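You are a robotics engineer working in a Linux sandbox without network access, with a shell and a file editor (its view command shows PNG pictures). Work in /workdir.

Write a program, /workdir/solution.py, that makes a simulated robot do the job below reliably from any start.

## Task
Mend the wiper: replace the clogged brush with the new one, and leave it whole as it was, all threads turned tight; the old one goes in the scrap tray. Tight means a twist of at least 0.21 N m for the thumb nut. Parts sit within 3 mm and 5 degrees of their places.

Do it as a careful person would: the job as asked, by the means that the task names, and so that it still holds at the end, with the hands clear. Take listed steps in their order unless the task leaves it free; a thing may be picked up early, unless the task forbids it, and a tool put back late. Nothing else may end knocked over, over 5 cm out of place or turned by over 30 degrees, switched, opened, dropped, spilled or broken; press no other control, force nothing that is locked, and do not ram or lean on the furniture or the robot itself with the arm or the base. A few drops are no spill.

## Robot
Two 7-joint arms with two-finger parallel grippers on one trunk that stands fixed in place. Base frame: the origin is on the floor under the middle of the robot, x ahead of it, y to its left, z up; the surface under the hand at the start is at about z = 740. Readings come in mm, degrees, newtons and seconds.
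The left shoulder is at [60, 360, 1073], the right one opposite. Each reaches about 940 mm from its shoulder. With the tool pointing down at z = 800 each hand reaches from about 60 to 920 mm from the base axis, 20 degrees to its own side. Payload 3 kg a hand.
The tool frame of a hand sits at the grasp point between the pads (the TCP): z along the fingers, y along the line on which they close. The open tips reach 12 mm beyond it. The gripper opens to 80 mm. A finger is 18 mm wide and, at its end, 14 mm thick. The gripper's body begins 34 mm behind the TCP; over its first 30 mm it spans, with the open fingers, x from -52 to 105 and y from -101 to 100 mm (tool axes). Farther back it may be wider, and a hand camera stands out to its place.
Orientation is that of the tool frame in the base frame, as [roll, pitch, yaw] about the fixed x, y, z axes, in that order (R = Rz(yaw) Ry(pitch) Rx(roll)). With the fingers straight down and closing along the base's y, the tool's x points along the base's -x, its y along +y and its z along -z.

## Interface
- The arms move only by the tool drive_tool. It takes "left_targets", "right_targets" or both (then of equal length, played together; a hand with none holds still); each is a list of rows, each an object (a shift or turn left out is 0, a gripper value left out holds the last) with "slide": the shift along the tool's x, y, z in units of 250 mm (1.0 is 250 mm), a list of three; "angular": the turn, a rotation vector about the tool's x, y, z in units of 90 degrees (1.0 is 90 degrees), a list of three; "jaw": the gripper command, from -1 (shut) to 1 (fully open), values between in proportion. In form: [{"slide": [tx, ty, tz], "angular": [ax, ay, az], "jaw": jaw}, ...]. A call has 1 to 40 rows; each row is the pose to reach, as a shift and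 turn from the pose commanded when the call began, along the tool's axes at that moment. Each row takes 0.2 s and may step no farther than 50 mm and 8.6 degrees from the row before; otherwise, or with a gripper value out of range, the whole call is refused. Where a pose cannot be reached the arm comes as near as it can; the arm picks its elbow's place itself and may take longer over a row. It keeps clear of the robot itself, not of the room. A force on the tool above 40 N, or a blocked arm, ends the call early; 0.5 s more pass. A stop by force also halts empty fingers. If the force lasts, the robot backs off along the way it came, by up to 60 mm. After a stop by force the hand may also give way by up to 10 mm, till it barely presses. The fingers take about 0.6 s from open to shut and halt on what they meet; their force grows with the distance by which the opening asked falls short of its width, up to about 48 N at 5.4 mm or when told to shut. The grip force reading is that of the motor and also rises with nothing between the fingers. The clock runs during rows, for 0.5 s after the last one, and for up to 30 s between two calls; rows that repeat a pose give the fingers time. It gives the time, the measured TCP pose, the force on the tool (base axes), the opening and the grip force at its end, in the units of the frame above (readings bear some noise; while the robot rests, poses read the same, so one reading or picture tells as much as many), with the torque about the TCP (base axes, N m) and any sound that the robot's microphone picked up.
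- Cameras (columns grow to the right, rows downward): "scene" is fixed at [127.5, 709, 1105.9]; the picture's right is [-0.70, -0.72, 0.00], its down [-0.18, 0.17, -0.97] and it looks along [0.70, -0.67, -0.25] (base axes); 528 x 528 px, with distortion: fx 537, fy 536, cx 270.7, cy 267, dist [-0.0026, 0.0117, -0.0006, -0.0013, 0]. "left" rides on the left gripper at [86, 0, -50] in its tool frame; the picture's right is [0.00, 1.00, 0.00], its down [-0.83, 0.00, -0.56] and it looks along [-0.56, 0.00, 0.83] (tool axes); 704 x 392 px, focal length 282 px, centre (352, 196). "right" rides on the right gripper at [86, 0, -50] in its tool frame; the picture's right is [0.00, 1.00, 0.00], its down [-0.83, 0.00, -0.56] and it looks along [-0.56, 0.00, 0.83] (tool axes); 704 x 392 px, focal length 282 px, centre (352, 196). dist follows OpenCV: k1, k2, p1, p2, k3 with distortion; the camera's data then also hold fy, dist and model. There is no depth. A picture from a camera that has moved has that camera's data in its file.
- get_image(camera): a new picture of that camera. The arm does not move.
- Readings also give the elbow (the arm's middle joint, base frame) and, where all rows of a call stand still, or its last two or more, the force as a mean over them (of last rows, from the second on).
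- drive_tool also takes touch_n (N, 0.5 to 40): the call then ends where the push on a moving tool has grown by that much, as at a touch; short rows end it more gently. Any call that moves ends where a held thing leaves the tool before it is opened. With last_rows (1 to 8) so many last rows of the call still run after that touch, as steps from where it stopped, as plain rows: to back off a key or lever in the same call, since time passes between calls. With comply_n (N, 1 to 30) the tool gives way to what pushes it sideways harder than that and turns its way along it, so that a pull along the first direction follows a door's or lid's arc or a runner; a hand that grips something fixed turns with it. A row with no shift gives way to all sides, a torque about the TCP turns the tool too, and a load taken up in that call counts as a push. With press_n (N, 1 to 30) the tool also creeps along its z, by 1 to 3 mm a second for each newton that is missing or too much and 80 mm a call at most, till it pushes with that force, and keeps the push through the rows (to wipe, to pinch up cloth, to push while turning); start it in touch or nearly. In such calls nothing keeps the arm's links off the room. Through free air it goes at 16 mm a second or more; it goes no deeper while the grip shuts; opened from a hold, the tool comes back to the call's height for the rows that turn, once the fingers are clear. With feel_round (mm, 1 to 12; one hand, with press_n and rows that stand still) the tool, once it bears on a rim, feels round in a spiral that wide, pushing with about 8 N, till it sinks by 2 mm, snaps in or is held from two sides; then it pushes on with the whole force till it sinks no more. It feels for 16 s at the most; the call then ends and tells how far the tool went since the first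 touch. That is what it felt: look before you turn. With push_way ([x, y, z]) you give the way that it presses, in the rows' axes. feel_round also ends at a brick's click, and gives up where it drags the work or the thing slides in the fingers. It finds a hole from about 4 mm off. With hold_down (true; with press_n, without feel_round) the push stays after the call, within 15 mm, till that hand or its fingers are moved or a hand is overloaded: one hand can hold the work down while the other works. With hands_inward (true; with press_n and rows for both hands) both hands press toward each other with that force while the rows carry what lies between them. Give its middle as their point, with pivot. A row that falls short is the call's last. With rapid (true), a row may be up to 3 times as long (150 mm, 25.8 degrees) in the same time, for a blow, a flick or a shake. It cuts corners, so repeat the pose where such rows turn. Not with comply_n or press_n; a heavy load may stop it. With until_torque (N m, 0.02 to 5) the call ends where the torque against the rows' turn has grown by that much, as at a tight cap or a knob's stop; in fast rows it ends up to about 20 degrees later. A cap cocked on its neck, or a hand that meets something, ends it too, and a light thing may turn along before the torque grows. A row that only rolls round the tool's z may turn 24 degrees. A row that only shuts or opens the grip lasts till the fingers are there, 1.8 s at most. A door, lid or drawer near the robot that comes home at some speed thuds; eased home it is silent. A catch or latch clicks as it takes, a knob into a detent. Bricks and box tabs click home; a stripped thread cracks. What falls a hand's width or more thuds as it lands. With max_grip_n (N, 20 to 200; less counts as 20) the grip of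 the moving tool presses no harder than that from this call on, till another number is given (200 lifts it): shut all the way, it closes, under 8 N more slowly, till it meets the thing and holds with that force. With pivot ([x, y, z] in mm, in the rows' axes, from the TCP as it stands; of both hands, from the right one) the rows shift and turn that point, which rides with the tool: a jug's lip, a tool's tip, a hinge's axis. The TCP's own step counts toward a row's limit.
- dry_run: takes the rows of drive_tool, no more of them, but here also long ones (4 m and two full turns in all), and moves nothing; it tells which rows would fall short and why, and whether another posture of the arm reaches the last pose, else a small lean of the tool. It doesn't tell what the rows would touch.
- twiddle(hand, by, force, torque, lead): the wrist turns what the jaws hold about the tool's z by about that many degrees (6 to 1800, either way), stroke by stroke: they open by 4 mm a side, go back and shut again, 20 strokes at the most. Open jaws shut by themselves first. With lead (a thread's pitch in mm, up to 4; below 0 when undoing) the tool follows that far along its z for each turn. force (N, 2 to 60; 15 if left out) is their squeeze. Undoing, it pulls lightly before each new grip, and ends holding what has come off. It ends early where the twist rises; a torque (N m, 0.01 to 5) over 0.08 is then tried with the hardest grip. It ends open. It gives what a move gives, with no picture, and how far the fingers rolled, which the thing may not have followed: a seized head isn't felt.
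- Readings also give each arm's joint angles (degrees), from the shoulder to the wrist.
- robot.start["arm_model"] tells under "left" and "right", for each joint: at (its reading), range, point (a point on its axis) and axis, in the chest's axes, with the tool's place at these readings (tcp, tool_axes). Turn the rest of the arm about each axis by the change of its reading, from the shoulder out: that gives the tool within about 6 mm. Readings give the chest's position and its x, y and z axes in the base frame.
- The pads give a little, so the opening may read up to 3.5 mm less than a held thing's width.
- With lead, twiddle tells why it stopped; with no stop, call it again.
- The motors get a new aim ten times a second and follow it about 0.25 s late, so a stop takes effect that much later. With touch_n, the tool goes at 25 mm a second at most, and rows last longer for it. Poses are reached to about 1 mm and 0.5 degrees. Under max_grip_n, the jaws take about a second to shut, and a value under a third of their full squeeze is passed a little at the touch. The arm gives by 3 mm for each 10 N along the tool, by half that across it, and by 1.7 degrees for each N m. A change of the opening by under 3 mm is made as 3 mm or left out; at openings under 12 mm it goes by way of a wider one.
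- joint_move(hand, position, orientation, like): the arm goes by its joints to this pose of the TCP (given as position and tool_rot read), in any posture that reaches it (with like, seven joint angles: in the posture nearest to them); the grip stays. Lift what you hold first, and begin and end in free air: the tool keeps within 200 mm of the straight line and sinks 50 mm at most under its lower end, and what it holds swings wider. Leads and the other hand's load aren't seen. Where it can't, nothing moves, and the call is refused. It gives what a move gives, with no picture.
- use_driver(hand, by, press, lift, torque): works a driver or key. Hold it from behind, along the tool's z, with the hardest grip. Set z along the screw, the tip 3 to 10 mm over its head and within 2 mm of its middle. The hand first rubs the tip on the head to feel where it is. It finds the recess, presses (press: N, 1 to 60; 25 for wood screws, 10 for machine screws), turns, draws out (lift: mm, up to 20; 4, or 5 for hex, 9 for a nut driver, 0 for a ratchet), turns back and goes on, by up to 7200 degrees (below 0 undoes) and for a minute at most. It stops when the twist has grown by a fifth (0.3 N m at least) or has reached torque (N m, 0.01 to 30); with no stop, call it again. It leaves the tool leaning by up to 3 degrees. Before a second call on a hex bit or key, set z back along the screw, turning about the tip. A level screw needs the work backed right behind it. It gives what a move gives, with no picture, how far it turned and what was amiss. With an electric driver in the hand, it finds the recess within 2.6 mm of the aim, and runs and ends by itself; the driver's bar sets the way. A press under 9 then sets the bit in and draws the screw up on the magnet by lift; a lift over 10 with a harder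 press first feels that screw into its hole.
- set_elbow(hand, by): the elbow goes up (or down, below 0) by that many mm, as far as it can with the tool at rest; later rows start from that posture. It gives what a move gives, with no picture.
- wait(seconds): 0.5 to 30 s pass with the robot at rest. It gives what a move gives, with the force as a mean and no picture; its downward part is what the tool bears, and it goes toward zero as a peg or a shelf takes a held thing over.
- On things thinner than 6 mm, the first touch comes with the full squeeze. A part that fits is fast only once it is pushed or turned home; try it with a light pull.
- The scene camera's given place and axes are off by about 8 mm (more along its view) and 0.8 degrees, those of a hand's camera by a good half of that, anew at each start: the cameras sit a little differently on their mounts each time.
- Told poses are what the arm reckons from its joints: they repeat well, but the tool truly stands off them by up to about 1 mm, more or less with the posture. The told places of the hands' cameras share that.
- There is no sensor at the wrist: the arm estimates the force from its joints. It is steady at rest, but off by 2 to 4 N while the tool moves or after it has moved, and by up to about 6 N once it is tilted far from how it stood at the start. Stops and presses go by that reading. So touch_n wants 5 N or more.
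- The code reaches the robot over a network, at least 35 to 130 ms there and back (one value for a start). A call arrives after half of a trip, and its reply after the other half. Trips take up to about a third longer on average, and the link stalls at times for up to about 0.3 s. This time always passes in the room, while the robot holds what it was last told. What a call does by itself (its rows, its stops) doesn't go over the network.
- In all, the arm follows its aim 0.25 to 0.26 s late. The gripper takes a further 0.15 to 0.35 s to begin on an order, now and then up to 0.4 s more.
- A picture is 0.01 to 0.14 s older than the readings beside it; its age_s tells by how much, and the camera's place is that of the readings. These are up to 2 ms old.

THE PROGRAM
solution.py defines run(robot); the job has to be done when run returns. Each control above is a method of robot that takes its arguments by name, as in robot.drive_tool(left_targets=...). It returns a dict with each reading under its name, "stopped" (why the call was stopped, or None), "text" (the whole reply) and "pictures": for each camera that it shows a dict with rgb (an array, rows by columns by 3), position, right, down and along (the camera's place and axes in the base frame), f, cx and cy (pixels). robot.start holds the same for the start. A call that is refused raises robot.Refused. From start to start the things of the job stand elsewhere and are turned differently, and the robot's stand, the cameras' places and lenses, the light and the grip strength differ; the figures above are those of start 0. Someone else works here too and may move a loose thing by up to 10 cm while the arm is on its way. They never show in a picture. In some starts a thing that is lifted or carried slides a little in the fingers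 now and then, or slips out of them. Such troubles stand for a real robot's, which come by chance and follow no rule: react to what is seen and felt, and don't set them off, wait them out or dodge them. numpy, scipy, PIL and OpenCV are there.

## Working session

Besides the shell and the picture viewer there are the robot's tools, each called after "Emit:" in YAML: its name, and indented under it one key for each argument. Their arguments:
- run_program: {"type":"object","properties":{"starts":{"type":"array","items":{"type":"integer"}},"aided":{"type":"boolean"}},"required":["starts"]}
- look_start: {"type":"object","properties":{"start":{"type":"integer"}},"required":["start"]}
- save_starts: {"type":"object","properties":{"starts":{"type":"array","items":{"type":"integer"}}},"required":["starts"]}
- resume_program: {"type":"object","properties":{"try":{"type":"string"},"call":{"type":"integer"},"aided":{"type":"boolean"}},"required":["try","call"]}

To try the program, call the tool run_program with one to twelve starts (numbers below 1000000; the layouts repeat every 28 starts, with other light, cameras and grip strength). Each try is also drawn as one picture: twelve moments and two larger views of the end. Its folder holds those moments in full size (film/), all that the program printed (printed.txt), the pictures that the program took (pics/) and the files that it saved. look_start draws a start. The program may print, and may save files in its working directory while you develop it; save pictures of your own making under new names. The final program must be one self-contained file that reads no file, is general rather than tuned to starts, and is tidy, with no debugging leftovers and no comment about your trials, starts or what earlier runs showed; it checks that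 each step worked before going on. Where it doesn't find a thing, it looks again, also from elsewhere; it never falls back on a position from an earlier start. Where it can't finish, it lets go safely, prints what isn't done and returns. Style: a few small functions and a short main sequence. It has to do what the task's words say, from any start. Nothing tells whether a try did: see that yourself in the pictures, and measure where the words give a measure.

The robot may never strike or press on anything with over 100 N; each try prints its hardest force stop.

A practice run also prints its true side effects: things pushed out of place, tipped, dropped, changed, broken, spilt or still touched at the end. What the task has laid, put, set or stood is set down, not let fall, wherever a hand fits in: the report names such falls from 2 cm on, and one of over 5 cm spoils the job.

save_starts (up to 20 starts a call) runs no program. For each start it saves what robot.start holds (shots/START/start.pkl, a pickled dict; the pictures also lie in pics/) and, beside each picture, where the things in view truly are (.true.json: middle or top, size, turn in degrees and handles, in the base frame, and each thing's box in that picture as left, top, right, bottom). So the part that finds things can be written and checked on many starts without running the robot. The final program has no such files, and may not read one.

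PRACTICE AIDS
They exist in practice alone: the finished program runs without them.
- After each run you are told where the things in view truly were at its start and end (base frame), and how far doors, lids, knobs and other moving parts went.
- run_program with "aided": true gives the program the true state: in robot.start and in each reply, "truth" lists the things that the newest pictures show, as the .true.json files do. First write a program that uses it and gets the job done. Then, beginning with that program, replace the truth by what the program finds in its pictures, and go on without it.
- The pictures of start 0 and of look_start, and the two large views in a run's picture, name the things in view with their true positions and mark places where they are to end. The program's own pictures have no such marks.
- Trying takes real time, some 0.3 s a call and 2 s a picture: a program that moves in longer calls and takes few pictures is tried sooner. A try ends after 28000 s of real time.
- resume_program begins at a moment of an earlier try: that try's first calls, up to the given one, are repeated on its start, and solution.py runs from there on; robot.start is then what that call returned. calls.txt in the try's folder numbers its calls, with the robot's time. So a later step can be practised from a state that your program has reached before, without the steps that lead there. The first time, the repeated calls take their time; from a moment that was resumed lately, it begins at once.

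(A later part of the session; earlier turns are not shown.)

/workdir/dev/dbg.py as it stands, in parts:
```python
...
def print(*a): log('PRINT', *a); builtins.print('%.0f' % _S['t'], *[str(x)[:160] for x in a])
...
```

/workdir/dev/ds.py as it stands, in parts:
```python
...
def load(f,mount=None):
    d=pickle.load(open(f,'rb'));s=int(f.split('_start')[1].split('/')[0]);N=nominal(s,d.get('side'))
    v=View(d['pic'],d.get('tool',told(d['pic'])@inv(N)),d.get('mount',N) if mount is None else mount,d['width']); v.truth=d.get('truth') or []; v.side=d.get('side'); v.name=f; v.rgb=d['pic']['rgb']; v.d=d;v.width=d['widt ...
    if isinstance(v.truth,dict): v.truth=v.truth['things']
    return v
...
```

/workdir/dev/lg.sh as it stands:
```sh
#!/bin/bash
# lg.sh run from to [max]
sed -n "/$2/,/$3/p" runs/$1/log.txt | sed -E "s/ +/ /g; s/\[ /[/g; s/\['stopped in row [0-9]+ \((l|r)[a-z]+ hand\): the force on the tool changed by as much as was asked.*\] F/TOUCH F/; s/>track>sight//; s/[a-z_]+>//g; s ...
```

View /workdir/start0/pics/000_scene.png

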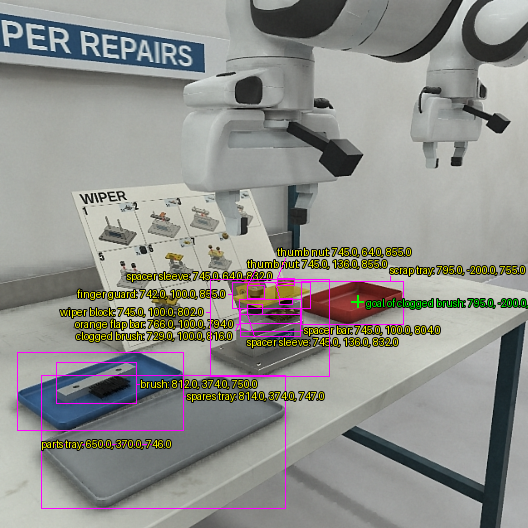

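```bash
cd /workdir/dev && cat ds.py; cat t12.py; cat pk.py
```

```text
import pickle, glob, numpy as np, cv2
from vis import *
np.set_printoptions(suppress=True, precision=2, linewidth=170)
STARTS=[0,1,2,3,6,8,12,19,20,23]
import os,json
HE=pickle.load(open('/workdir/dev/he.pkl','rb'))
def told(p):
    T=pose(*p['position']);T[:3,:3]=Rotation.from_matrix(np.transpose([p[n] for n in('right','down','along')])).as_matrix();return T
NOM=pose(86.2,0,-50.45,yaw=90,roll=-34.2)
def nominal(s,side): return pose(88.93,0,-48.48,yaw=90,roll=-34.2) if (s,side)==(12,'right') else NOM
def load(f,mount=None):
    d=pickle.load(open(f,'rb'));s=int(f.split('_start')[1].split('/')[0]);N=nominal(s,d.get('side'))
    v=View(d['pic'],d.get('tool',told(d['pic'])@inv(N)),d.get('mount',N) if mount is None else mount,d['width']); v.truth=d.get('truth') or []; v.side=d.get('side'); v.name=f; v.rgb=d['pic']['rgb']; v.d=d;v.width=d['width'];v.nom=N
    if isinstance(v.truth,dict): v.truth=v.truth['things']
    return v
def shot(s,side):
    d=pickle.load(open('/workdir/shots/%d/start.pkl'%s,'rb'));p=d['pictures'][side]
    v=View(p,told(p)@inv(NOM),NOM,80); v.rgb=p['rgb']; v.name='%d/%s'%(s,side); v.side=side;v.width=80
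    T=json.load(open('/workdir/shots/%d/pics/000_%s.true.json'%(s,side))); v.truth=T['things'] if isinstance(T,dict) else T
    return v
def loadc(f,s):
    v=load(f)
    if (s,v.side) not in HE: return None
    v.camera=v.tool@HE[s,v.side];return v
def files(s,pat='*',run='009'): return sorted(glob.glob('/workdir/runs/%s_start%d/p*_%s.pkl'%(run,s,pat)))
def true(v,name,near=None):
    c=[t for t in v.truth if t['name']==name]
    if near is not None: c.sort(key=lambda t:np.linalg.norm(np.array(t['centre'][:2])-near[:2]))
    return c[0] if c else None
def draw(v,items,sc=3,crop=None):
    im=cv2.resize(v.rgb[:,:,::-1],None,fx=sc,fy=sc,interpolation=cv2.INTER_CUBIC)
    allp=[]
    for k,(solids,place,*cov) in enumerate(items):
        p,n=v.edges(solids,place,cov[0] if cov else ())
        uv=v.pixels(place,p); uv=np.c_[uv.real,uv.imag]; allp.append(uv)
        for u in uv: cv2.circle(im,tuple(np.round(((u+.5)*sc-.5)*16).astype(int)),16,[(0,0,255),(0,255,0),(255,0,0),(255,0,255)][k%4],-1,cv2.LINE_AA,4)
    if crop is None:
        a=np.vstack(allp+[np.zeros((0,2))])
        crop=(*np.maximum(a.min(0)-12,0),*(a.max(0)+12)) if len(a) else (0,0,704,392)
    a,b,c,d=(np.array(crop)*sc).astype(int)
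    im=np.ascontiguousarray(im[b:d,a:c][::-1,::-1])
    cv2.putText(im,'/'.join(v.name.split('/')[-2:]),(5,14),0,0.45,(0,255,255),1)
    return im
def mont(ims,cols,out='/tmp/a.png'):
    H=max(i.shape[0] for i in ims);W=max(i.shape[1] for i in ims)
    ims=[cv2.copyMakeBorder(i,0,H-i.shape[0],0,W-i.shape[1],0) for i in ims]
    while len(ims)%cols: ims.append(np.zeros_like(ims[0]))
    cv2.imwrite(out,np.vstack([np.hstack(ims[i:i+cols]) for i in range(0,len(ims),cols)]))
def tpose(t):
    n=t['name'];P=pose(*t['centre'],t['yaw']+90)
    return P@pose(*{'wiper block':(0,0,-62),'brush':(15.5,0,-6),'clogged brush':(15.5,0,-6),'finger guard':(3,0,-13),'thumb nut':(0,0,-8),'spacer sleeve':(0,0,-10),'parts tray':(0,0,-6),'scrap tray':(0,0,-15)}[n])
SOL={'brush':BRUSH,'clogged brush':BRUSH,'finger guard':GUARD,'thumb nut':NUT,'spacer sleeve':SLEEVE}
SEAT={'brush':70,'clogged brush':70,'finger guard':102.2,'thumb nut':106.8,'spacer sleeve':82.1}
def scene(v):
    W=tpose(true(v,'wiper block'));sol=list(BODY);held=None
    for t in v.truth:
        if t['name'] not in SOL: continue
        P=tpose(t);q=(inv(W)@P)[:3,3]
        isheld=v.width<60 and np.linalg.norm(np.array(t['centre'])-v.tool[:3,3])<(35 if 'guard' in t['name'] or 'brush' in t['name'] else 14) and any(k in v.name for k in('grip','held','hover','_in','pick','tight')) and t['name'].split()[-1] in v.name.replace('old','brush').replace('new','brush')
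        if isheld: held=t
        elif abs(q[0])<3 and abs(q[1])<40 and abs(q[2]-SEAT[t['name']])<2.5:
            sol+=moved(SOL[t['name']],[0,36*np.round(q[1]/36),SEAT[t['name']]])
    return W,sol,held
def six(P): return np.r_[P[:3,3],Rotation.from_matrix(P[:3,:3]).as_euler('ZYX',degrees=True)]
from ds import *
import sys
for s in (1,6,0):
    for f in files(s,'nut_over')+files(s,'nut_turn')+files(s,'nut_tight')+files(s,'nut_done'):
        v=loadc(f,s);W=tpose(true(v,'wiper block'));n=true(v,'thumb nut',v.tool[:3,3]);k=36*np.sign(n['centre'][1]-W[1,3])
        sol=list(BODY)+moved(BRUSH,[0,0,70])+moved(GUARD,[0,0,102.2])+moved(SLEEVE,[0,36,82.1])+moved(SLEEVE,[0,-36,82.1])
        for t in v.truth:
            if t['name']=='thumb nut' and t is not n and t['centre'][2]>800: sol+=moved(NUT,[0,-k,106.8])
        h0=n['centre'][2]-748
        P0=W@pose(0,k,h0)
        W1,sc=settle(v,sol,W,W,[4,4,0,2,0,0],STANDING,v.fingers+[(NUT,P0)])
        P0=W1@pose(0,k,h0+1.5)
        P,s2=settle(v,NUT,P0,P0,[0,0,5,0,0,0],[.3,.3,5,.01,.3,.3],v.fingers+[(sol,W1)])
        print(s,f[-17:-4],'yaw %4.0f z %.0f'%(heading(v.tool),v.tool[2,3]),'W',six(inv(W)@W1)[:4],'%.2f'%sc,'stud-tcp',(inv(v.tool)@W1@pose(0,k,115))[:2,3],'nut',six(inv(W1)@P)[:3]-[0,k,0],h0,'%.2f'%s2)
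import sys,cv2,numpy as np,pickle
# usage: pk.py out scale cols crop(x0,y0,x1,y1 or -) files...
out,sc,cols,crop=sys.argv[1],float(sys.argv[2]),int(sys.argv[3]),sys.argv[4]
ims=[]
for f in sys.argv[5:]:
    im=(pickle.load(open(f,'rb'))['pic']['rgb'][:,:,::-1] if f.endswith('pkl') else cv2.imread(f))
    if im.shape[:2]==(392,704): im=im[::-1,::-1]
    if crop!='-':
        a,b,c,d=map(int,crop.split(','));im=im[b:d,a:c]
    im=cv2.resize(np.ascontiguousarray(im),None,fx=sc,fy=sc,interpolation=cv2.INTER_CUBIC)
    cv2.putText(im,'/'.join(f.replace('/pics','').split('/')[-2:]),(5,14),0,0.45,(0,0,255),1); ims.append(im)
H=max(i.shape[0] for i in ims);W=max(i.shape[1] for i in ims)
ims=[cv2.copyMakeBorder(i,0,H-i.shape[0],0,W-i.shape[1],0) for i in ims]
while len(ims)%cols: ims.append(np.zeros_like(ims[0]))
cv2.imwrite(out,np.vstack([np.hstack(ims[i:i+cols]) for i in range(0,len(ims),cols)]))
```

```bash
cd /workdir && dev/lg.sh 015_start0 "===== install thumb nut 36" "END" 90
```

```text
 557 ===== install nut 36
 563 #76 approach nut OK [0.76] [633.39 325.98 742.8 0.1] err [0.4 -0. -1.1]
 566 go take [633.34 325.94 757.35] off [-0.8 0.5 -0.3 -0.2 0.1 -0.2] F [0.3, -1.7, 0.9] str 498
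 569 go take [633.9 326.3 777.5] off [0.4 0.31 -0.3 -0. 0. -0.1 ] F [-1.6, -0.8, -1.2] str 495
 574 #77 hover grip nut 0.64 [0.61 0.16 -0.8 -0. 0.5 0.2] rel [-1.7 -0.4 147.2 -0.3 0.4 -0.2] F [-0.6, -2.4, -0.2]
 574 #77 hover wiper OK [0.67] [744.61 99.66 739.9 -0.0] err [-0.4 -0.3 -0.1]
 576 #78 hover grip nut 0.65 [0.47 0.19 -0.7 -0. 0.5 0.2] rel [0.3 0. 127.9 0.0 0.3 -0.2] F [-0.9, -1.6, -0.1]
 576 #78 sight wiper OK [0.63] [744.71 99.64 740.2 -0.0] err [-0.3 -0.4 0.2]
 578 go put_on [745.53 135.53 867.09] off [-0.0 0.6 -0.8 0.0 0.0 -0.0] F [-2.5, -2.1, 2.8] str 633
 579 #79 put_on grip nut 0.67 [1.45 0.18 -1. -0. 0.8 -0.0] rel [-0.4 0.6 114.2 0.0 0.6 0.0] F [-2.0, -2.3, 2.8]
 584 #80 approach wiper OK [0.68] [744.73 99.99 740.1 -0.0] err [-0.3 -0. 0.2]
 584 #80 gauge nut 0.64 114.01 tcp [-0.18 -1.2 153.5]
 599 #81 check_nut wiper OK [0.7] [744.81 99.15 739.61 0.0] err [-0.2 -0.9 -0.4]
 599 #81 gauge nut 0.73 113.55 tcp [0.4 1.51 128.7]
 612 #82 check_nut wiper OK [0.59] [744.91 99.32 739.5 -0.0] err [-0.1 -0.7 -0.4]
 612 #82 gauge nut 0.76 112.20 tcp [-0.7 -0.71 128.0]
 625 #83 check_nut wiper OK [0.7] [744.65 99.58 738.89 -0.0] err [-0.3 -0.4 -1.1]
 625 #83 gauge nut 0.74 111.99 tcp [0.22 0.4 127.3]
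 638 #84 check_nut wiper OK [0.57] [744.33 99.84 737.9 -0.3] err [-0.7 -0.2 -2. ]
 638 #84 gauge nut 0.74 111.83 tcp [-0.09 -0.4 128.3]
 650 #85 check_nut wiper no [0.46]
 650 #85 check_nut wiper OK [0.46] [744.06 98.67 737.2 -0.3] err [-0.9 -1.3 -2.7]
 650 #85 gauge nut 0.73 111.61 tcp [0.42 1.1 126.6]
 664 #86 check_nut wiper no [0.44]
 664 #86 check_nut wiper OK [0.44] [742.76 98.18 736.6 -1.8] err [-1.2 -1.8 -3.4]
 664 #86 gauge nut 0.73 111.39 tcp [0.57 0.3 126.3]
 678 #87 check_nut wiper no [0.42]
 678 #87 check_nut wiper OK [0.42] [745.76 98.82 735.9 0.8] err [0.8 -1.2 -4.1]
 678 #87 gauge nut 0.74 111.17 tcp [-1.09 -0.6 126.4]
 693 #88 check_nut wiper no [0.46]
 693 #88 check_nut wiper OK [0.46] [746.64 100.59 735.7 -0.2] err [0.6 -0.4 -4.3]
 693 #88 gauge nut 0.76 111.09 tcp [-2.08 -1.7 126.6]
 706 #89 check_nut wiper no [0.47]
 706 #89 check_nut wiper OK [0.47] [746.98 100.32 736.0 -2.0] err [1. -0.7 -3.9]
 706 #89 gauge nut 0.75 110.95 tcp [-1.42 0.1 124.9]
 720 #90 check_nut wiper no [0.45]
 720 #90 check_nut wiper OK [0.45] [747.12 101.51 736.0 -3.1] err [0.1 -1.5 -3.9]
 720 #90 gauge nut 0.74 110.80 tcp [-0.62 -1.1 125.2]
 734 #91 check_nut wiper no [0.45]
 734 #91 check_nut wiper OK [0.45] [747.4 102.07 736.22 -4.8] err [0.4 -0.9 -3.8]
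 734 #91 gauge nut 0.75 110.63 tcp [-1.45 -0.3 125.5]
 747 #92 check_nut wiper no [0.43]
 747 #92 check_nut wiper OK [0.43] [747.67 102.59 736.3 -6.7] err [0.7 -1.4 -3.7]
 747 #92 gauge nut 0.75 110.46 tcp [-1.73 -0.7 124.7]
 761 #93 check_nut wiper no [0.47]
 761 #93 check_nut wiper OK [0.47] [749.02 103.84 736.2 -9.3] err [1. -0.2 -3.8]
 761 #93 gauge nut 0.73 110.38 tcp [-2.55 -0.5 125.0]
 775 #94 check_nut wiper no [0.4]
 775 #94 check_nut wiper no [0.4]
 781 #95 check_nut wiper OK [0.66] [748.76 105.29 738.9 -13.9] err [-0.2 -0.7 -1. ]
 785 #96 approach wiper OK [0.63] [748.39 105.51 739.1 -14.1] err [-0.6 -0.5 -0.8]
 785 #96 gauge nut 0.65 107.39 tcp [-0.02 -0.0 153.3]
 802 >> [fingers rolled: 22.0, strokes: 2, TORQUE] F [-1.3, -1.6, -0.3] at [757.8, 140.9, 861.1] w 41.6
 803 #97 check_nut wiper OK [0.68] [748.44 105.69 739.6 -14.3 ] err [-0.6 -0.3 -0.3]
 803 #97 gauge nut 0.68 107.41 tcp [0.52 0.4 121.3]
 819 >> [fingers rolled: 31.0, strokes: 2, TORQUE] F [-0.6, -1.0, -0.1] at [756.9, 139.5, 861.6] w 41.6
 820 #98 check_nut wiper OK [0.69] [747.96 105.67 739.4 -14.3] err [-1. -0.3 -0.5]
 820 #98 gauge nut 0.71 107.29 tcp [0.06 -0.6 121.9]
 820 ===== install nut -36
 825 #99 approach nut OK [0.74] [606.65 290.49 743. -2.8] err [0.6 0.5 -1. ]
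 828 go take [606.63 290.55 757.5 ] off [0.04 0.1 0.2 0.3 -0.0 -0.3] F [-1.5, -2.0, 0.2] str 475
 831 go take [606.5 290.7 777.3] off [-0.19 0.21 0. -0. 0. 0. ] F [-1.2, -2.5, -0.5] str 471
 835 go hover [739.01 70.83 915. ] off [-1.05 1.8 -1.9 -0.2 -0.1 0.3] F [-1.5, -2.3, -1.0] str 652
 837 #100 hover grip nut 0.66 [0.66 0.15 -1.1 0. 0.2 -0. ] rel [-1.1 0.1 146.3 0.2 0.1 0.3] F [0.0, -1.7, -0.3]
 837 #100 hover wiper OK [0.7] [748.67 105.93 739.04 -13.9] err [-0.3 -0.1 -1. ]
 840 #101 hover grip nut 0.63 [0.3 0.15 -0.94 -0. 0.0 -0.0] rel [0.6 -0.8 128.2 -0.2 -0.4 0. ] F [-1.4, -0.7, 0.4]
 840 #101 sight wiper OK [0.68] [748.55 105.67 739.3 -13.9] err [-0.4 -0.3 -0.6]
 842 #102 hover grip nut 0.62 [0.16 0.14 -0.8 -0. 0. -0.0] rel [0.2 -0.0 127.4 -0.1 0.2 -0.1] F [-1.0, -2.5, 0.2]
 842 #102 sight wiper OK [0.69] [748.71 105.65 739.3 -14. ] err [-0.3 -0.3 -0.7]
 844 go put_on [740.19 70.54 866.09] off [-0.1 -0.0 -1.8 -0.0 0.0 -0.1 ] F [-1.0, -1.2, 3.2] str 652
 845 #103 put_on grip nut 0.65 [0.29 0.12 -0.9 -0. 0.2 -0.0] rel [-0.0 0.1 114.9 -0.1 0.4 -0.0] F [-0.6, -1.2, 3.4]
 850 #104 approach wiper OK [0.71] [748.65 105.44 739.5 -13.9 ] err [-0.3 -0.6 -0.5]
 850 #104 gauge nut 0.65 114.79 tcp [0.68 0.1 153.3]
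 864 #105 check_nut wiper OK [0.71] [748.88 105.9 738.6 -13.97] err [-0.1 -0.1 -1.4]
 864 #105 gauge nut 0.71 114.43 tcp [-0.15 -0.8 129.9]
 877 #106 check_nut wiper OK [0.61] [748.54 106.05 739.1 -14.0] err [0.5 0. -0.8]
 877 #106 gauge nut 0.70 112.91 tcp [0.2 0.07 128.1]
 889 #107 check_nut wiper OK [0.6] [748.43 106.13 739.26 -14.1] err [0.4 0.1 -0.7]
 889 #107 gauge nut 0.69 111.82 tcp [0.29 0.0 127.9]
 902 #108 check_nut wiper OK [0.61] [748.11 105.91 739.1 -14.3] err [0.1 -0.1 -0.8]
 902 #108 gauge nut 0.69 110.49 tcp [0.33 0.0 125.9]
 915 #109 check_nut wiper OK [0.62] [747.97 106.14 739.2 -14.4] err [-0. 0.1 -0.7]
 915 #109 gauge nut 0.70 109.45 tcp [0.29 0.0 125.6 ]
 928 #110 check_nut wiper OK [0.6] [747.38 105.9 739.31 -14.66] err [0.4 -0.1 -0.7]
 928 #110 gauge nut 0.70 108.16 tcp [0.48 -0. 123.5]
 941 #111 check_nut wiper OK [0.68] [747.91 105.49 738.7 -16.2] err [0.9 0.5 -1.3]
 941 #111 gauge nut 0.69 108.04 tcp [0.59 0.1 123.4]
 951 #112 check_nut wiper OK [0.7] [748.04 105.83 738.84 -18.1] err [0. 0.8 -1.2]
 951 #112 gauge nut 0.67 107.95 tcp [0.96 0.4 122. ]
 960 #113 check_nut wiper OK [0.69] [748.33 105.05 738.8 -21.8] err [0.3 0.1 -1.2]
```

```bash
cd /workdir && dev/lg.sh 015_start1 "===== remove thumb nut 36" "===== remove finger" 70; dev/lg.sh 015_start1 "===== install new" "END" 40
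```

```text
 62 ===== remove nut 36
 67 #13 approach wiper OK [0.62] [744.74 49.9 738.68 -0.0] err [-0.3 -0.1 -1.3]
 67 #13 gauge nut 0.59 106.81 tcp [0.1 0.4 153.7]
 82 #14 check_nut wiper OK [0.64] [744.82 50.11 738.9 -0.0] err [-0.2 0.1 -1.1]
 82 #14 gauge nut 0.61 108.07 tcp [0.21 -0.7 121.3]
 96 #15 check_nut wiper OK [0.62] [744.48 50.01 738.8 -0.0] err [-0.5 0. -1.2]
 96 #15 gauge nut 0.61 109.06 tcp [0.32 0.1 122.5]
 109 #16 check_nut wiper OK [0.62] [744.64 50.01 738.6 -0.0] err [-0.4 0. -1.3]
 109 #16 gauge nut 0.62 110.35 tcp [0.04 -0.1 123.1]
 122 #17 check_nut wiper OK [0.62] [744.42 49.98 738.9 -0.1 ] err [-0.6 -0. -1.1]
 122 #17 gauge nut 0.61 111.49 tcp [-0.54 0.2 125.3]
 135 #18 check_nut wiper OK [0.61] [744.37 50.02 738.8 -0.0] err [-0.6 0. -1.1]
 135 #18 gauge nut 0.61 112.65 tcp [0. -0.35 125.5]
 148 #19 check_nut wiper OK [0.6] [744.43 50.02 738.67 -0.0] err [-0.6 0. -1.3]
 148 #19 gauge nut 0.64 113.88 tcp [0.36 0.3 127.2]
 161 #20 check_nut wiper OK [0.6] [744.26 49.96 738.84 -0.1 ] err [-0.7 -0. -1.2]
 161 #20 gauge nut 0.63 114.35 tcp [-0.35 -0.2 128.7]
 164 go take [744.35 85.91 867.7 ] off [-0.15 0.3 0.5 0.4 0.0 0.1] F [0.9, -0.5, -1.4] str 649
 166 go take [744.5 86.2 884.85] off [-0.3 -0. -0.75 0. 0. 0. ] F [1.4, -0.2, -3.0] str 650
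 171 #21 lay grip nut 0.65 [-0.13 0.03 -0.3 0. 0.4 -0.0] F [0.9, -1.5, -1.1]
 171 #21 lay parts tray OK [0.83] [650.35 321.12 738.2 0.0] err [0.3 1.1 -1.8]
 173 #22 lay grip nut 0.65 [-0.18 0.06 -0.1 0. -0.7 0.0] F [0.3, 1.2, -1.7]
 176 go lay [635.18 276.06 756.45] off [-0.3 -0.1 -0.5 0.1 -0.2 -0.4] F [2.3, 3.9, -0.8] str 508
 179 #23 lay nut OK [0.72] [636.32 276.33 742.1 1.7] err [0.3 0.3 -1.9]
 179 ===== remove nut -36
 184 #24 approach wiper OK [0.65] [744.48 50.23 738.8 0.1] err [-0.5 0.2 -1.2]
 184 #24 gauge nut 0.60 106.74 tcp [0.38 0.5 154.5]
 199 #25 check_nut wiper OK [0.61] [744.83 48.43 738.7 -0.5] err [-0.2 -1.6 -1.2]
 199 #25 gauge nut 0.71 107.33 tcp [0.49 1.6 120.8]
 212 #26 check_nut wiper OK [0.56] [744.43 46.58 738.8 -0.6 ] err [-0.6 -3.4 -1.1]
 212 #26 gauge nut 0.71 107.86 tcp [0.2 1.08 121.7]
 224 #27 check_nut wiper no [0.51]
 224 #27 check_nut wiper OK [0.51] [744.02 45.68 738.7 -0.4] err [0. -4.3 -1.3]
 224 #27 gauge nut 0.66 108.34 tcp [0.62 1.3 122.2]
 238 #28 check_nut wiper no [0.48]
 238 #28 check_nut wiper OK [0.48] [743.29 43.52 738.9 -0.5] err [-0.7 -6.5 -1. ]
 238 #28 gauge nut 0.60 108.52 tcp [0.88 2.3 123.5]
 251 #29 check_nut wiper no [0.52]
 251 #29 check_nut wiper OK [0.52] [741.76 41.66 738.7 -2.0] err [-0.2 -6.3 -1.3]
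 251 #29 gauge nut 0.59 109.24 tcp [2.51 1.8 122.8]
 264 #30 check_nut wiper no [0.53]
 264 #30 check_nut wiper OK [0.53] [740.49 40.7 738.84 -3.0] err [-0.5 -6.3 -1.2]
 264 #30 gauge nut 0.59 109.54 tcp [1.14 0.7 123.5 ]
 277 #31 check_nut wiper no [0.53]
 277 #31 check_nut wiper OK [0.53] [739.55 39.59 738.6 -4.3] err [-0.4 -6.4 -1.3]
 277 #31 gauge nut 0.61 110.59 tcp [1.71 1.5 123.5]
 291 #32 check_nut wiper no [0.51]
 291 #32 check_nut wiper OK [0.51 0.18 0.16] [737.9 38.3 738.8 -5.6] err [-0. -6.7 -1.2]
 291 #32 gauge nut 0.64 111.45 tcp [2.82 1.2 125.1 ]
 305 #33 check_nut wiper no [0.29]
 305 #33 check_nut wiper no [0.29]
 311 #34 check_nut wiper no [0.45]
 311 #34 check_nut wiper OK [0.59 0.45 0.28] [728.4 38.7 739.5 0.4] err [-0.5 0.7 -0.4]
 316 #35 approach wiper OK [0.64] [729. 38.36 739.48 0.4] err [0. 0.4 -0.5]
 316 #35 gauge nut 0.66 113.67 tcp [-0.05 0.7 153.3]
 331 #36 check_nut wiper OK [0.7] [729.88 37.68 738.95 0.2] err [0.9 -0.3 -1. ]
 331 #36 gauge nut 0.76 114.26 tcp [-0.98 0.6 128.3 ]
 335 go take [730.04 1.68 867.71] off [-0.1 -0.0 0.0 -0.0 0.0 -0. ] F [1.4, 0.0, -1.9] str 672
 337 go take [730.3 2. 885.44] off [0.41 -0.8 -0.86 -0. 0. -0. ] F [1.0, 0.6, -2.6] str 673
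 342 #37 lay grip nut 0.65 [0.69 0.02 0.3 0. 0.3 -0.0] F [1.6, -0.5, -1.5]
 342 #37 lay parts tray OK [0.82] [650.1 321.35 738.34 -0.0] err [0.1 1.4 -1.7]
 345 #38 lay grip nut 0.63 [0.63 0.02 0.3 0. 0.3 -0.0] F [-0.5, -0.4, -2.5]
 347 >> TOUCH F [1.9, -0.8, -1.9] at [606.1, 240.9, 757.6] w 26.6
 351 #39 lay nut OK [0.73] [604.6 241.74 742.26 -0.1 ] err [-0.4 -0.3 -1.7]
 351 ===== remove guard 0
 464 ===== install new brush 0
 480 #56 approach new brush OK [0.93] [846.62 359.36 742.6 -10.0] err [-0.6 -0.9 -1.4]
 483 go take [817.58 364.51 757.94] off [-0.2 -0.2 -0.1 0.5 -0.1 0.0] F [-0.2, 1.0, 1.5] str 623
 486 go take [817.4 364.7 778. ] off [-1.4 0.4 2.26 0. -0.1 0. ] F [0.8, 0.5, -3.5] str 619
 488 >> [stopped in row 4 (left hand): the held thing left the tool; the commanded pose is now the measured one] F [1.6, 0.1, -2.5] at [817.0, 364.8, 910.1] w 0.0
 488 PRINT Trouble: the new brush slipped out of the fingers.
 496 #57 recover wiper OK [0.68] [729.05 38.6 738.79 0.3] err [0.1 0.6 -1.2]
 498 #58 gauge new brush 0.15 False tcp [-39.02 0.07 189.6]
 502 #59 sight new brush no [0.]
 502 #59 sight new brush OK [0.75 0.6 0.44] [793.35 362. 742.0 -15.1] err [0.4 -1. -8.9]
 514 #60 approach new brush OK [0.9] [793.36 362.14 743.56 -15.2] err [0.4 -0.8 -7.4]
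 516 >> TOUCH F [2.4, 0.6, 0.6] at [765.6, 369.7, 766.4] w 65.6
 516 PRINT Trouble: something is in the way of the fingers at the new brush.
 527 #61 recover wiper OK [0.66] [728.97 38.62 739.0 0.3] err [-0. 0.6 -0.9]
 528 #62 gauge new brush 0.17 False tcp [-41.61 0.62 191.4]
 531 #63 sight new brush OK [0.72] [794.2 363.23 743.15 -15.2 ] err [-0.8 0.2 -7.8]
 540 #64 approach new brush OK [0.9] [794.6 363.06 743.88 -15.21] err [-0.4 0.1 -7.1]
 543 >> TOUCH F [0.7, -0.6, -0.2] at [766.8, 371.2, 766.2] w 65.6
 543 PRINT Trouble: something is in the way of the fingers at the new brush.
 554 #65 recover wiper OK [0.7] [728.91 38.33 738.97 0.3] err [-0.1 0.3 -1. ]
 555 #66 gauge new brush 0.21 False tcp [-39.47 0.41 190.4]
 558 go recover [745.6 363.06 923.96] off [-0.1 -0.56 -2.4 -0.1 -0.1 0.1 ] F [0.4, -1.2, 0.1] str 600
 559 #67 sight new brush OK [0.72] [796.16 365.43 743.3 -15.2] err [-0.8 0.4 -7.7]
 568 #68 approach new brush OK [0.9] [796.44 364.93 743.99 -15.3] err [-0.5 -0.1 -7. ]
 570 >> TOUCH F [1.3, -0.8, -1.9] at [768.4, 372.6, 766.4] w 65.8
 570 PRINT Trouble: something is in the way of the fingers at the new brush.
 581 #69 recover wiper OK [0.68] [728.94 38.4 738.8 0.38] err [-0.1 0.4 -1.2]
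 582 #70 gauge new brush 0.20 False tcp [-39.68 0.34 191.0]
 586 #71 sight new brush OK [0.75] [798.48 368.64 743.4 -14.6] err [-0.5 0.7 -6.6]
 595 #72 approach new brush OK [0.91] [798.68 367.87 744.0 -14.7] err [-0.3 -0.1 -5.9]
 598 >> TOUCH F [1.2, 0.6, -1.5] at [770.8, 375.9, 766.6] w 65.6
 598 PRINT Trouble: something is in the way of the fingers at the new brush.
 598 PRINT Stopped: it failed five times. Not done: put on the new brush; put on the sleeve; put on the spacer sleeve; put on the finger guard; put on the thumb nut; put 
 608 END cpu 36
```

```bash
cd /workdir/dev && ls ../runs/015_start1/ | head -60 | tr '\n' ' '; python pk.py /tmp/a.png 1 2 - ../runs/015_start1/p015*.pkl ../runs/015_start1/p026*.pkl ../runs/015_start0/p084*.pkl ../runs/015_start0/p107*.pkl ../runs/015_start0/p097*.pkl ../runs/015_start0/p080*.pkl
```

```text
calls.txt film film.png log.txt p001_survey.pkl p002_survey.pkl p003_calibrate-calibrate.pkl p004_calibrate-calibrate.pkl p005_calibrate-calibrate.pkl p006_calibrate-calibrate.pkl p007_calibrate-calibrate.pkl p008_calibrate-calibrate.pkl p009_calibrate-calibrate.pkl p010_calibrate-calibrate.pkl p011_calibrate-calibrate.pkl p012_calibrate-calibrate.pkl p013_take-approach.pkl p014_take-unscrew-spin-check_nut.pkl p015_take-unscrew-spin-check_nut.pkl p016_take-unscrew-spin-check_nut.pkl p017_take-unscrew-spin-check_nut.pkl p018_take-unscrew-spin-check_nut.pkl p019_take-unscrew-spin-check_nut.pkl p020_take-unscrew-spin-check_nut.pkl p021_lay.pkl p022_lay.pkl p023_lay.pkl p024_take-approach.pkl p025_take-unscrew-spin-check_nut.pkl p026_take-unscrew-spin-check_nut.pkl p027_take-unscrew-spin-check_nut.pkl p028_take-unscrew-spin-check_nut.pkl p029_take-unscrew-spin-check_nut.pkl p030_take-unscrew-spin-check_nut.pkl p031_take-unscrew-spin-check_nut.pkl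 p032_take-unscrew-spin-check_nut.pkl p033_take-unscrew-spin-check_nut.pkl p034_take-unscrew-spin-check_nut-track.pkl p035_take-unscrew-spin-check_nut-approach.pkl p036_take-unscrew-spin-check_nut.pkl p037_lay.pkl p038_lay.pkl p039_lay.pkl p040_take-approach.pkl p041_lay.pkl p042_lay.pkl p043_lay.pkl p044_take-approach.pkl p045_lay.pkl p046_lay.pkl p047_lay.pkl p048_take-approach.pkl p049_lay.pkl p050_lay.pkl p051_lay.pkl p052_take-approach.pkl p053_lay.pkl p054_lay.pkl p055_lay.pkl p056_take-approach.pkl 
```

View /tmp/a.png

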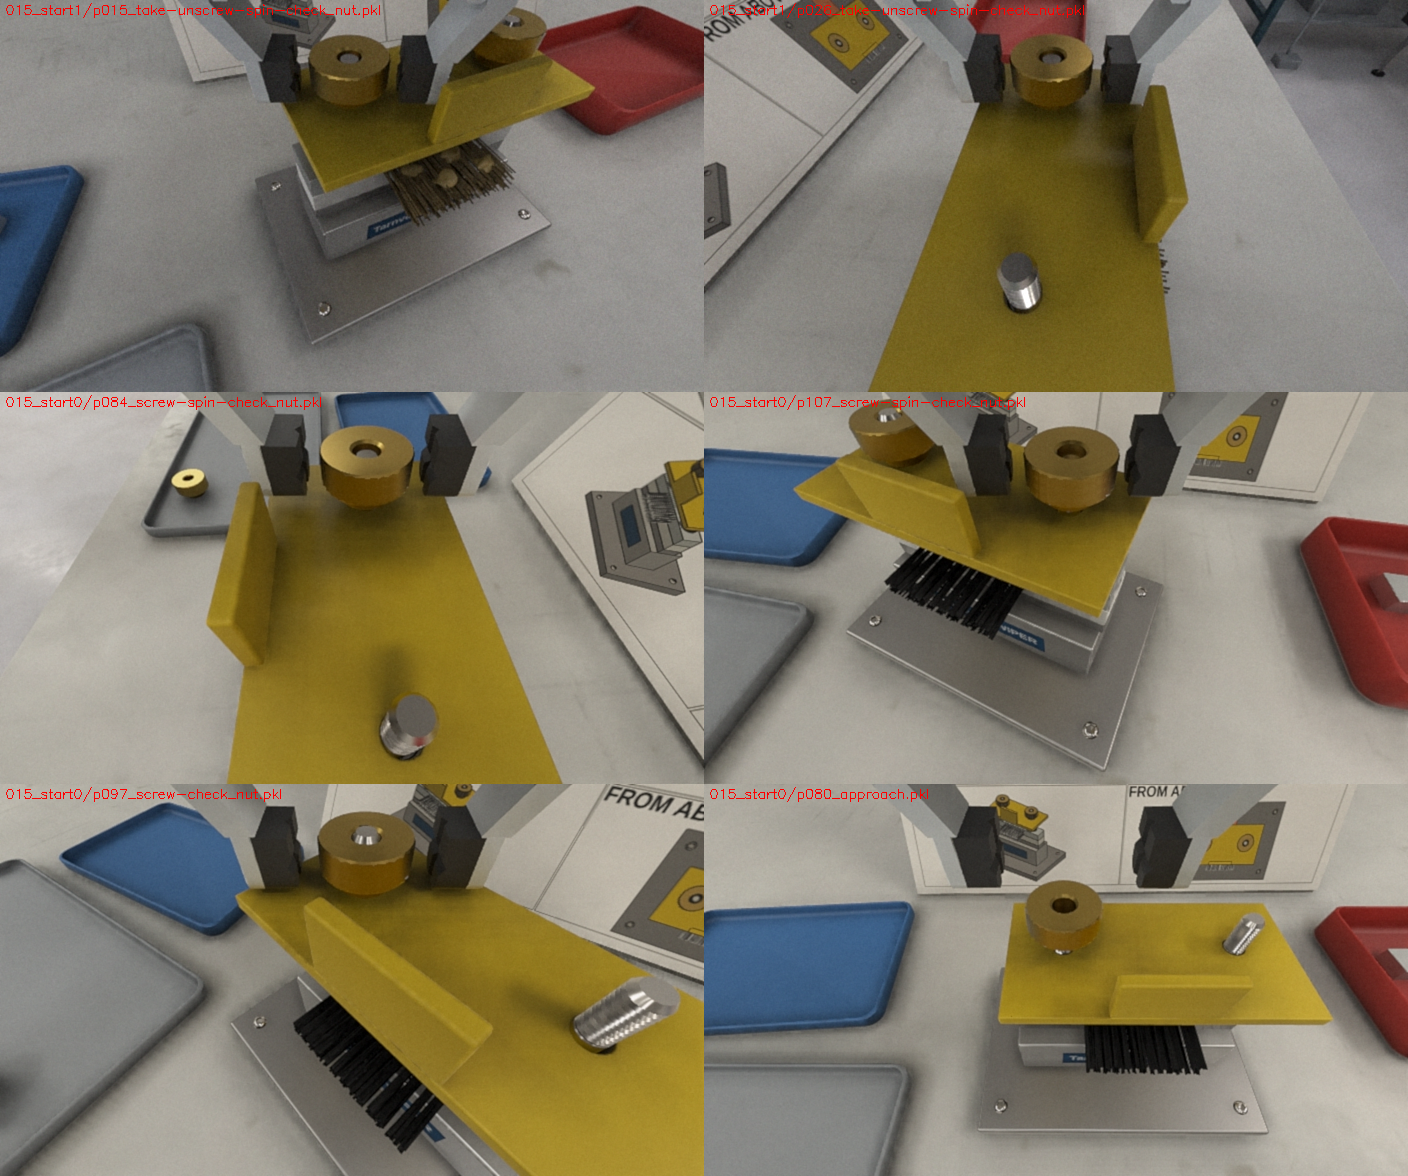

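```bash
cd /workdir/runs && grep -l "left the tool" */* 2>/dev/null; grep -h "left the tool" */calls.txt */printed.txt */log.txt 2>/dev/null | cut -c1-260 | head -20; ls 015_start1 | grep -v pkl; head -5 015_start1/calls.txt | cut -c1-200; cat 015_start1/printed.txt
```

```text
007_start0/printed.txt
007_start2/printed.txt
007_start20/printed.txt
007_start23/printed.txt
007_start6/printed.txt
007_start8/printed.txt
009_start0/log.txt
009_start2/log.txt
015_start0/solution.py
015_start1/log.txt
015_start1/solution.py
015_start12/solution.py
015_start19/solution.py
015_start20/solution.py
015_start6/solution.py
   >> stopped in row 1 (left hand): the held thing left the tool; the commanded pose is now the measured one
go [742.7 134.7 915. ] -> [745.5 136.1 927. ] [-180.0, 0.1, 155.3] F [-1.5 -1.8 -0.8] T [ 0.1  -0.09  0.08] w 0.0 35.5 t 97.3 stopped in row 1 (left hand): the held thing left the tool; the commanded pose is now the measured one
   >> stopped in row 1 (left hand): the held thing left the tool; the commanded pose is now the measured one
go [742.3  72.2 915. ] -> [743.5  69.6 923.2] [-179.8, 0.1, 95.4] F [-0.3 -1.5  0.2] T [0.19 0.04 0.08] w 0.0 34.9 t 187.5 stopped in row 1 (left hand): the held thing left the tool; the commanded pose is now the measured one
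   >> stopped in row 1 (left hand): the held thing left the tool; the commanded pose is now the measured one
go [710.5  96.7 915. ] -> [711.1  97.5 916.3] [-179.6, -12.2, -90.1] F [ 0.   0.1 -0.1] T [-0.03 -0.02 -0.02] w 0.0 37.5 t 207.4 stopped in row 1 (left hand): the held thing left the tool; the commanded pose is now the measured one
   >> stopped in row 1 (left hand): the held thing left the tool; the commanded pose is now the measured one
go [743.7  35.5 915. ] -> [745.2  35.8 928. ] [179.8, 0.2, 155.4] F [-0.4  1.2  0.1] T [-0.03 -0.02 -0.03] w 0.0 33.3 t 98.0 stopped in row 1 (left hand): the held thing left the tool; the commanded pose is now the measured one
   >> stopped in row 1 (left hand): the held thing left the tool; the commanded pose is now the measured one
go [610. 225. 915.] -> [727.4  60.5 925.8] [179.8, 0.3, 158.7] F [-0.5 -0.6  1.3] T [ 0.13 -0.01  0.32] w 0.0 33.0 t 98.7 stopped in row 1 (left hand): the held thing left the tool; the commanded pose is now the measured one
   >> stopped in row 1 (right hand): the held thing left the tool; the commanded pose is now the measured one
go [744.  -65.4 915. ] -> [744.9 -62.6 929.6] [179.9, 0.4, 155.4] F [-2.4  1.   0. ] T [ 0.03 -0.3   0.12] w 0.0 27.1 t 97.2 stopped in row 1 (right hand): the held thing left the tool; the commanded pose is now the measured one
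   >> stopped in row 1 (right hand): the held thing left the tool; the commanded pose is now the measured one
go [ 743.  -128.4  915. ] -> [ 744.8 -129.2  928.4] [179.9, 0.3, 95.3] F [-3.   1.5  0.7] T [-0.1  -0.33  0.25] w 0.0 26.5 t 188.1 stopped in row 1 (right hand): the held thing left the tool; the commanded pose is now the measured one
   >> stopped in row 1 (left hand): the held thing left the tool; the commanded pose is now the measured one
go [741.   -7.1 915. ] -> [742.  -10.  930.5] [179.6, 0.3, 95.4] F [-0.5  0.8 -0.6] T [-0.07 -0.16 -0.06] w 0.0 25.7 t 192.8 stopped in row 1 (left hand): the held thing left the tool; the commanded pose is now the measured one
   >> stopped in row 5 (left hand): the held thing left the tool; the commanded pose is now the measured one
go [625. 325. 915.] -> [661.6 188.  921.1] [-179.1, -12.2, -90.2] F [ 1.7  0.5 -1.4] T [-0.22  0.02 -0.14] w 0.0 27.8 t 215.0 stopped in row 5 (left hand): the held thing left the tool; the commanded pose is now the measured one
   >> stopped in row 4 (left hand): the held thing left the tool; the commanded pose is now the measured one
go [882.1 260.9 915. ] -> [882.5 259.9 914.6] [-179.7, -19.9, -7.9] F [-0.2 -0.6 -0.7] T [ 0.04 -0.14 -0.1 ] w 0.0 24.9 t 317.4 stopped in row 4 (left hand): the held thing left the tool; the commanded pose is now the measured one
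calls.txt
film
film.png
log.txt
pics
printed.txt
solution.py
1 1.7 s drive_tool
2 2.8 s wait
3 2.9 s get_image
4 9.3 s drive_tool
5 10.4 s wait
488 Trouble: the new brush slipped out of the fingers.
516 Trouble: something is in the way of the fingers at the new brush.
543 Trouble: something is in the way of the fingers at the new brush.
570 Trouble: something is in the way of the fingers at the new brush.
598 Trouble: something is in the way of the fingers at the new brush.
598 Stopped: it failed five times. Not done: put on the new brush; put on the spacer sleeve; put on the spacer sleeve; put on the finger guard; put on the thumb nut
```

```bash
cd /workdir/runs && for s in 0 1 6 12 19 20; do echo "== $s"; grep -E "grip .* [0-9]\.[0-9]+ \[" 015_start$s/log.txt | sed -E 's/ +/ /g; s/\[ /[/g' | awk '{ for(i=1;i<=NF;i++) if ($i ~ /^\[/) {x=substr($i,2); z=$(i+2); p=$(i+4); break}; if (x*x>2.3||z*z>2.3||p*p>4) print }' | cut -c1-120 | head -12; done
```

```text
== 0
 408 #49 lay grip clogged brush 0.82 [2.2 0.14 -2.04 0. -1.7 0.02] rel F [-0.7, 1.6, 1.0]
 411 #50 lay grip clogged brush 0.92 [2.26 0.24 -2.1 0.03 -1.7 0.04] rel F [0.6, -0.3, 2.3]
== 1
 394 #45 lay grip spacer sleeve 0.61 [-0.17 0. -2.01 -0. -1.07 -0.08] rel F [0.1, -0.6, -2.7]
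 396 #46 lay grip spacer sleeve 0.67 [-0.03 0.03 -2.12 -0. -0.94 -0.07] rel F [1.7, 1.0, -1.6]
== 6
 167 #21 lay grip thumb nut 0.64 [0.39 0.18 2.77 -0. -0.5 -0.06] rel F [-0.4, 1.3, 0.0]
 170 #22 lay grip thumb nut 0.69 [-0.11 0.19 3.3 -0. -2.29 -0.05] rel F [-0.4, 0.0, 0.7]
 599 #84 put_on>hover grip thumb nut 0.60 [0.74 0.2 -1.85 0. 0.17 -0.58] rel [-0.75 0.41 147.01 0.27 0.4 0.39] F [0.1, 0
 601 #85 put_on>hover grip thumb nut 0.65 [0.39 0.18 -1.95 0. -0.08 -0.44] rel [-0.2 0.03 128.31 -0.27 -0.12 -0.19] F [0
 604 #86 put_on grip thumb nut 0.69 [0.01 0.15 -1.79 0. 0.05 -0.56] rel [0.55 -0.27 113.83 -0.31 0.01 -0.07] F [0.6, 0.2
== 12
 337 #40 lay grip spacer sleeve 0.62 [0.31 -0.08 -1.72 0. -0.88 0.18] rel F [1.2, -0.2, -1.0]
 340 #41 lay grip spacer sleeve 0.63 [0.29 -0.08 -1.74 0. -0.85 0.16] rel F [0.8, 2.1, -1.0]
 507 #68 put_on>hover grip spacer sleeve 0.59 [0.68 -0.07 -1.58 -0. -1.11 -0.01] rel [-4.03 2.21 147.77 -0.07 -1.22 -0.1
 509 #69 put_on>hover grip spacer sleeve 0.55 [0.67 -0.06 -1.59 0. -1.15 -0.11] rel [-0.28 0.73 127.86 -0.17 0.09 0.32] 
 511 #70 put_on>hover grip spacer sleeve 0.56 [0.67 -0.07 -1.58 -0. -1.17 -0.14] rel [-0.27 0.07 127.98 0.24 0.01 -0.15]
 513 #71 put_on>hover grip spacer sleeve 0.56 [0.68 -0.07 -1.59 0. -1.13 -0.15] rel [0.73 -0.29 128.1 0.3 0.04 -0.14] F 
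 516 #72 put_on>hover grip spacer sleeve 0.57 [0.66 -0.05 -1.57 0. -1.18 -0.13] rel [-0.41 0.12 127.97 -0.21 0.03 0.33] 
 518 #73 put_on>hover grip spacer sleeve 0.56 [0.65 -0.06 -1.57 0. -1.17 -0.11] rel [-0.73 -0.11 128.23 -0.22 -0.02 -0.1
 522 #74 put_on grip spacer sleeve 0.48 [4.02 0.12 -3.3 0.01 0.9 -0.21] rel [-3.91 0.11 84.64 -0.2 1.91 -0.06] F [-2.8, 
 524 #75 put_on grip spacer sleeve 0.54 [0.74 -0.01 -1.61 -0.02 -0.5 -0.27] rel [0.35 -0.02 83.21 -0.04 -1.05 0.02] F [-
 585 #87 put_on>hover grip thumb nut 0.63 [-0.4 -0.1 -1.6 -0. 0.78 0.26] rel [-0.08 -0.81 147.17 0.09 0.78 -0.33] F [1.2
 588 #88 put_on>hover grip thumb nut 0.65 [-0.31 -0.1 -1.64 -0. 0.68 0.38] rel [0.29 -0.19 128.25 -0.3 -0.01 0.01] F [0.
== 19
 352 #41 lay grip spacer sleeve 0.56 [1.05 0.22 -2.35 -0.02 2.01 0.58] rel F [0.4, -0.5, 1.6]
 354 #42 lay grip spacer sleeve 0.68 [0.72 0.28 -2.13 -0.01 1.41 1.14] rel F [0.4, 0.2, 1.9]
 382 #46 lay grip spacer sleeve 0.62 [1.37 0.24 -1.78 0. 1.57 0.25] rel F [1.2, -2.0, -0.7]
== 20
 540 #70 put_on>hover grip spacer sleeve 0.63 [1.01 -0.04 -0.68 -0. 2.23 0.09] rel [-0.69 0.06 128.23 0.11 2.72 0.16] F 
 542 #71 put_on>hover grip spacer sleeve 0.63 [0.98 -0.09 -0.66 -0. 2.29 -0.02] rel [-0.3 -0.46 127.97 -0.01 0.27 0.11] 
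 578 #78 put_on>hover grip finger guard 0.83 [0.22 -0.25 -1.7 -0.34 0.18 -0.38] rel [-0.36 0.58 128.34 0.13 0.16 0.05] F
 580 #79 put_on>hover grip finger guard 0.83 [0.25 -0.26 -1.75 -0.36 0.16 -0.41] rel [0.12 -0.71 128.18 0.17 0.19 0.07] 
 582 #80 put_on>hover grip finger guard 0.83 [0.23 -0.27 -1.76 -0.36 0.19 -0.43] rel [0.29 -0.11 127.73 -0.33 -0.21 -0.1
 585 #81 put_on grip finger guard 0.84 [0.29 -0.25 -1.9 -0.49 0.05 -0.29] rel [0.27 0.53 123.36 0.03 -0.47 0.3 ] F [-2.3
 588 #82 put_on grip finger guard 0.84 [0.29 -0.24 -1.87 -0.46 0.02 -0.26] rel [0.05 -0.6 123.58 0.22 -0.06 -0.23] F [-0
 592 #83 put_on grip finger guard 0.84 [0.31 -0.26 -1.95 -0.43 -0.02 -0.2 ] rel [1.29 0.11 124.02 -0.15 -0.02 0.34] F [-
 595 #84 put_on grip finger guard 0.80 [0.28 -0.24 -1.95 -0.44 -0.01 -0.24] rel [-0.76 0.04 102.49 -0.13 0.15 -0.01] F [
 622 #87 put_on>hover grip thumb nut 0.66 [1.13 0.03 -1.87 -0. 1.02 0.07] rel [-0.87 -0.22 147.78 0.36 1.2 -0.26] F [-0.
 625 #88 put_on>hover grip thumb nut 0.62 [0.73 0.03 -1.63 -0. 0.45 0.11] rel [-0.2 -0.64 127.47 -0.02 -0.09 -0.06] F [-
 627 #89 put_on>hover grip thumb nut 0.60 [0.65 0.01 -1.63 -0. 0.17 0.14] rel [0.54 0.37 128.47 0.01 -0.36 -0.06] F [-2.
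```

```bash
cd /workdir/dev && cat > t20.py <<'E'
import pickle,glob,sys
for s in sys.argv[2:]:
    last={}
    for f in sorted(glob.glob('/workdir/runs/%s_start%s/p*.pkl'%(sys.argv[1],s))):
        T=pickle.load(open(f,'rb'))['truth']
        if not T: continue
        T=T['things'] if isinstance(T,dict) else T
        for t in T:
            if 'tray' in t['name']:
                c=(*t['centre'],t['yaw'])
                if t['name'] in last and max(abs(a-b) for a,b in zip(c,last[t['name']]))>=1: print(s,f.split('/')[-1],t['name'],last[t['name']],c)
                last[t['name']]=c
E
python t20.py 015 0 1 6 12 19 20; cd ..; dev/lg.sh 015_start0 "===== remove clogged" "===== install new" 
```

```text
0 p053_put_on-hover.pkl spares tray (814.0, 374.0, 747.0, -86.0) (814.0, 375.0, 747.0, -86.0)
1 p047_lay.pkl parts tray (650.0, 320.0, 746.0, -90.0) (650.0, 324.0, 746.0, -89.0)
1 p057_recover.pkl spares tray (833.0, 363.0, 747.0, -103.0) (832.0, 364.0, 747.0, -103.0)
1 p061_recover.pkl spares tray (832.0, 364.0, 747.0, -103.0) (833.0, 365.0, 747.0, -103.0)
1 p065_recover.pkl spares tray (833.0, 365.0, 747.0, -103.0) (835.0, 368.0, 747.0, -104.0)
1 p069_recover.pkl spares tray (835.0, 368.0, 747.0, -104.0) (836.0, 370.0, 747.0, -105.0)
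6 p051_lay.pkl scrap tray (795.0, -350.0, 755.0, -90.0) (795.0, -351.0, 755.0, -90.0)
6 p053_put_on-hover.pkl spares tray (862.0, 215.0, 747.0, -66.0) (861.0, 220.0, 747.0, -66.0)
12 p087_put_on-hover.pkl parts tray (650.0, 270.0, 746.0, -90.0) (651.0, 272.0, 746.0, -90.0)
19 p051_lay.pkl scrap tray (795.0, -350.0, 755.0, -90.0) (795.0, -352.0, 755.0, -90.0)
19 p053_put_on-hover.pkl spares tray (850.0, 199.0, 747.0, -83.0) (850.0, 200.0, 747.0, -83.0)
20 p051_lay.pkl scrap tray (795.0, -400.0, 755.0, -90.0) (795.0, -393.0, 755.0, -90.0)
20 p087_put_on-hover.pkl parts tray (650.0, 170.0, 746.0, -90.0) (650.0, 172.0, 746.0, -90.0)
 382 ===== remove clogged brush 0
 392 go approach [715.32 100.03 915. ] off [-1.79 1.7 0.2 -0.2 0.1 -0.0] F [-0.7, -1.1, 3.6] str 659
 394 #48 approach wiper no [0.47]
 394 #48 approach wiper OK [0.47 0.47 0.27] [745.3 99.4 739.8 -0.1] err [0.4 -0.6 -0.1]
 394 #48 gauge clogged brush 0.65 70.32 tcp [-29.43 0.5 154.3]
 397 go take [715.87 99.52 850.48] off [1.3 -1.1 -2.4 -0.0 0.1 0.0] F [-0.6, 1.0, 4.0] str 661
 399 go take [715.87 99.52 825.48] off [-1.4 0.5 2.4 0.0 -0.2 0.3] F [-1.6, 0.5, 2.9] str 664
 404 go take [715.3 99.3 884.48] off [0.15 0.6 0.46 0. -0.1 -0. ] F [0.3, -1.0, -0.3] str 659
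 408 #49 lay grip clogged brush 0.82 [2.2 0.14 -2.04 0. -1.7 0.0] F [-0.7, 1.6, 1.0]
 408 #49 lay scrap tray OK [0.8] [796.51 -200.62 742.96 -0.0] err [1.5 -0.6 3. ]
 411 #50 lay grip clogged brush 0.92 [2.26 0.24 -2.1 0.0 -1.7 0.0] F [0.6, -0.3, 2.3]
 413 >> TOUCH F [-0.5, 0.2, 4.5] at [782.0, -200.2, 759.7] w 49.6
 418 #51 lay clogged brush OK [0.93] [812.22 -199.94 744.8 0.0] err [0.7 0.1 0.8]
 418 ===== install new brush 0
```

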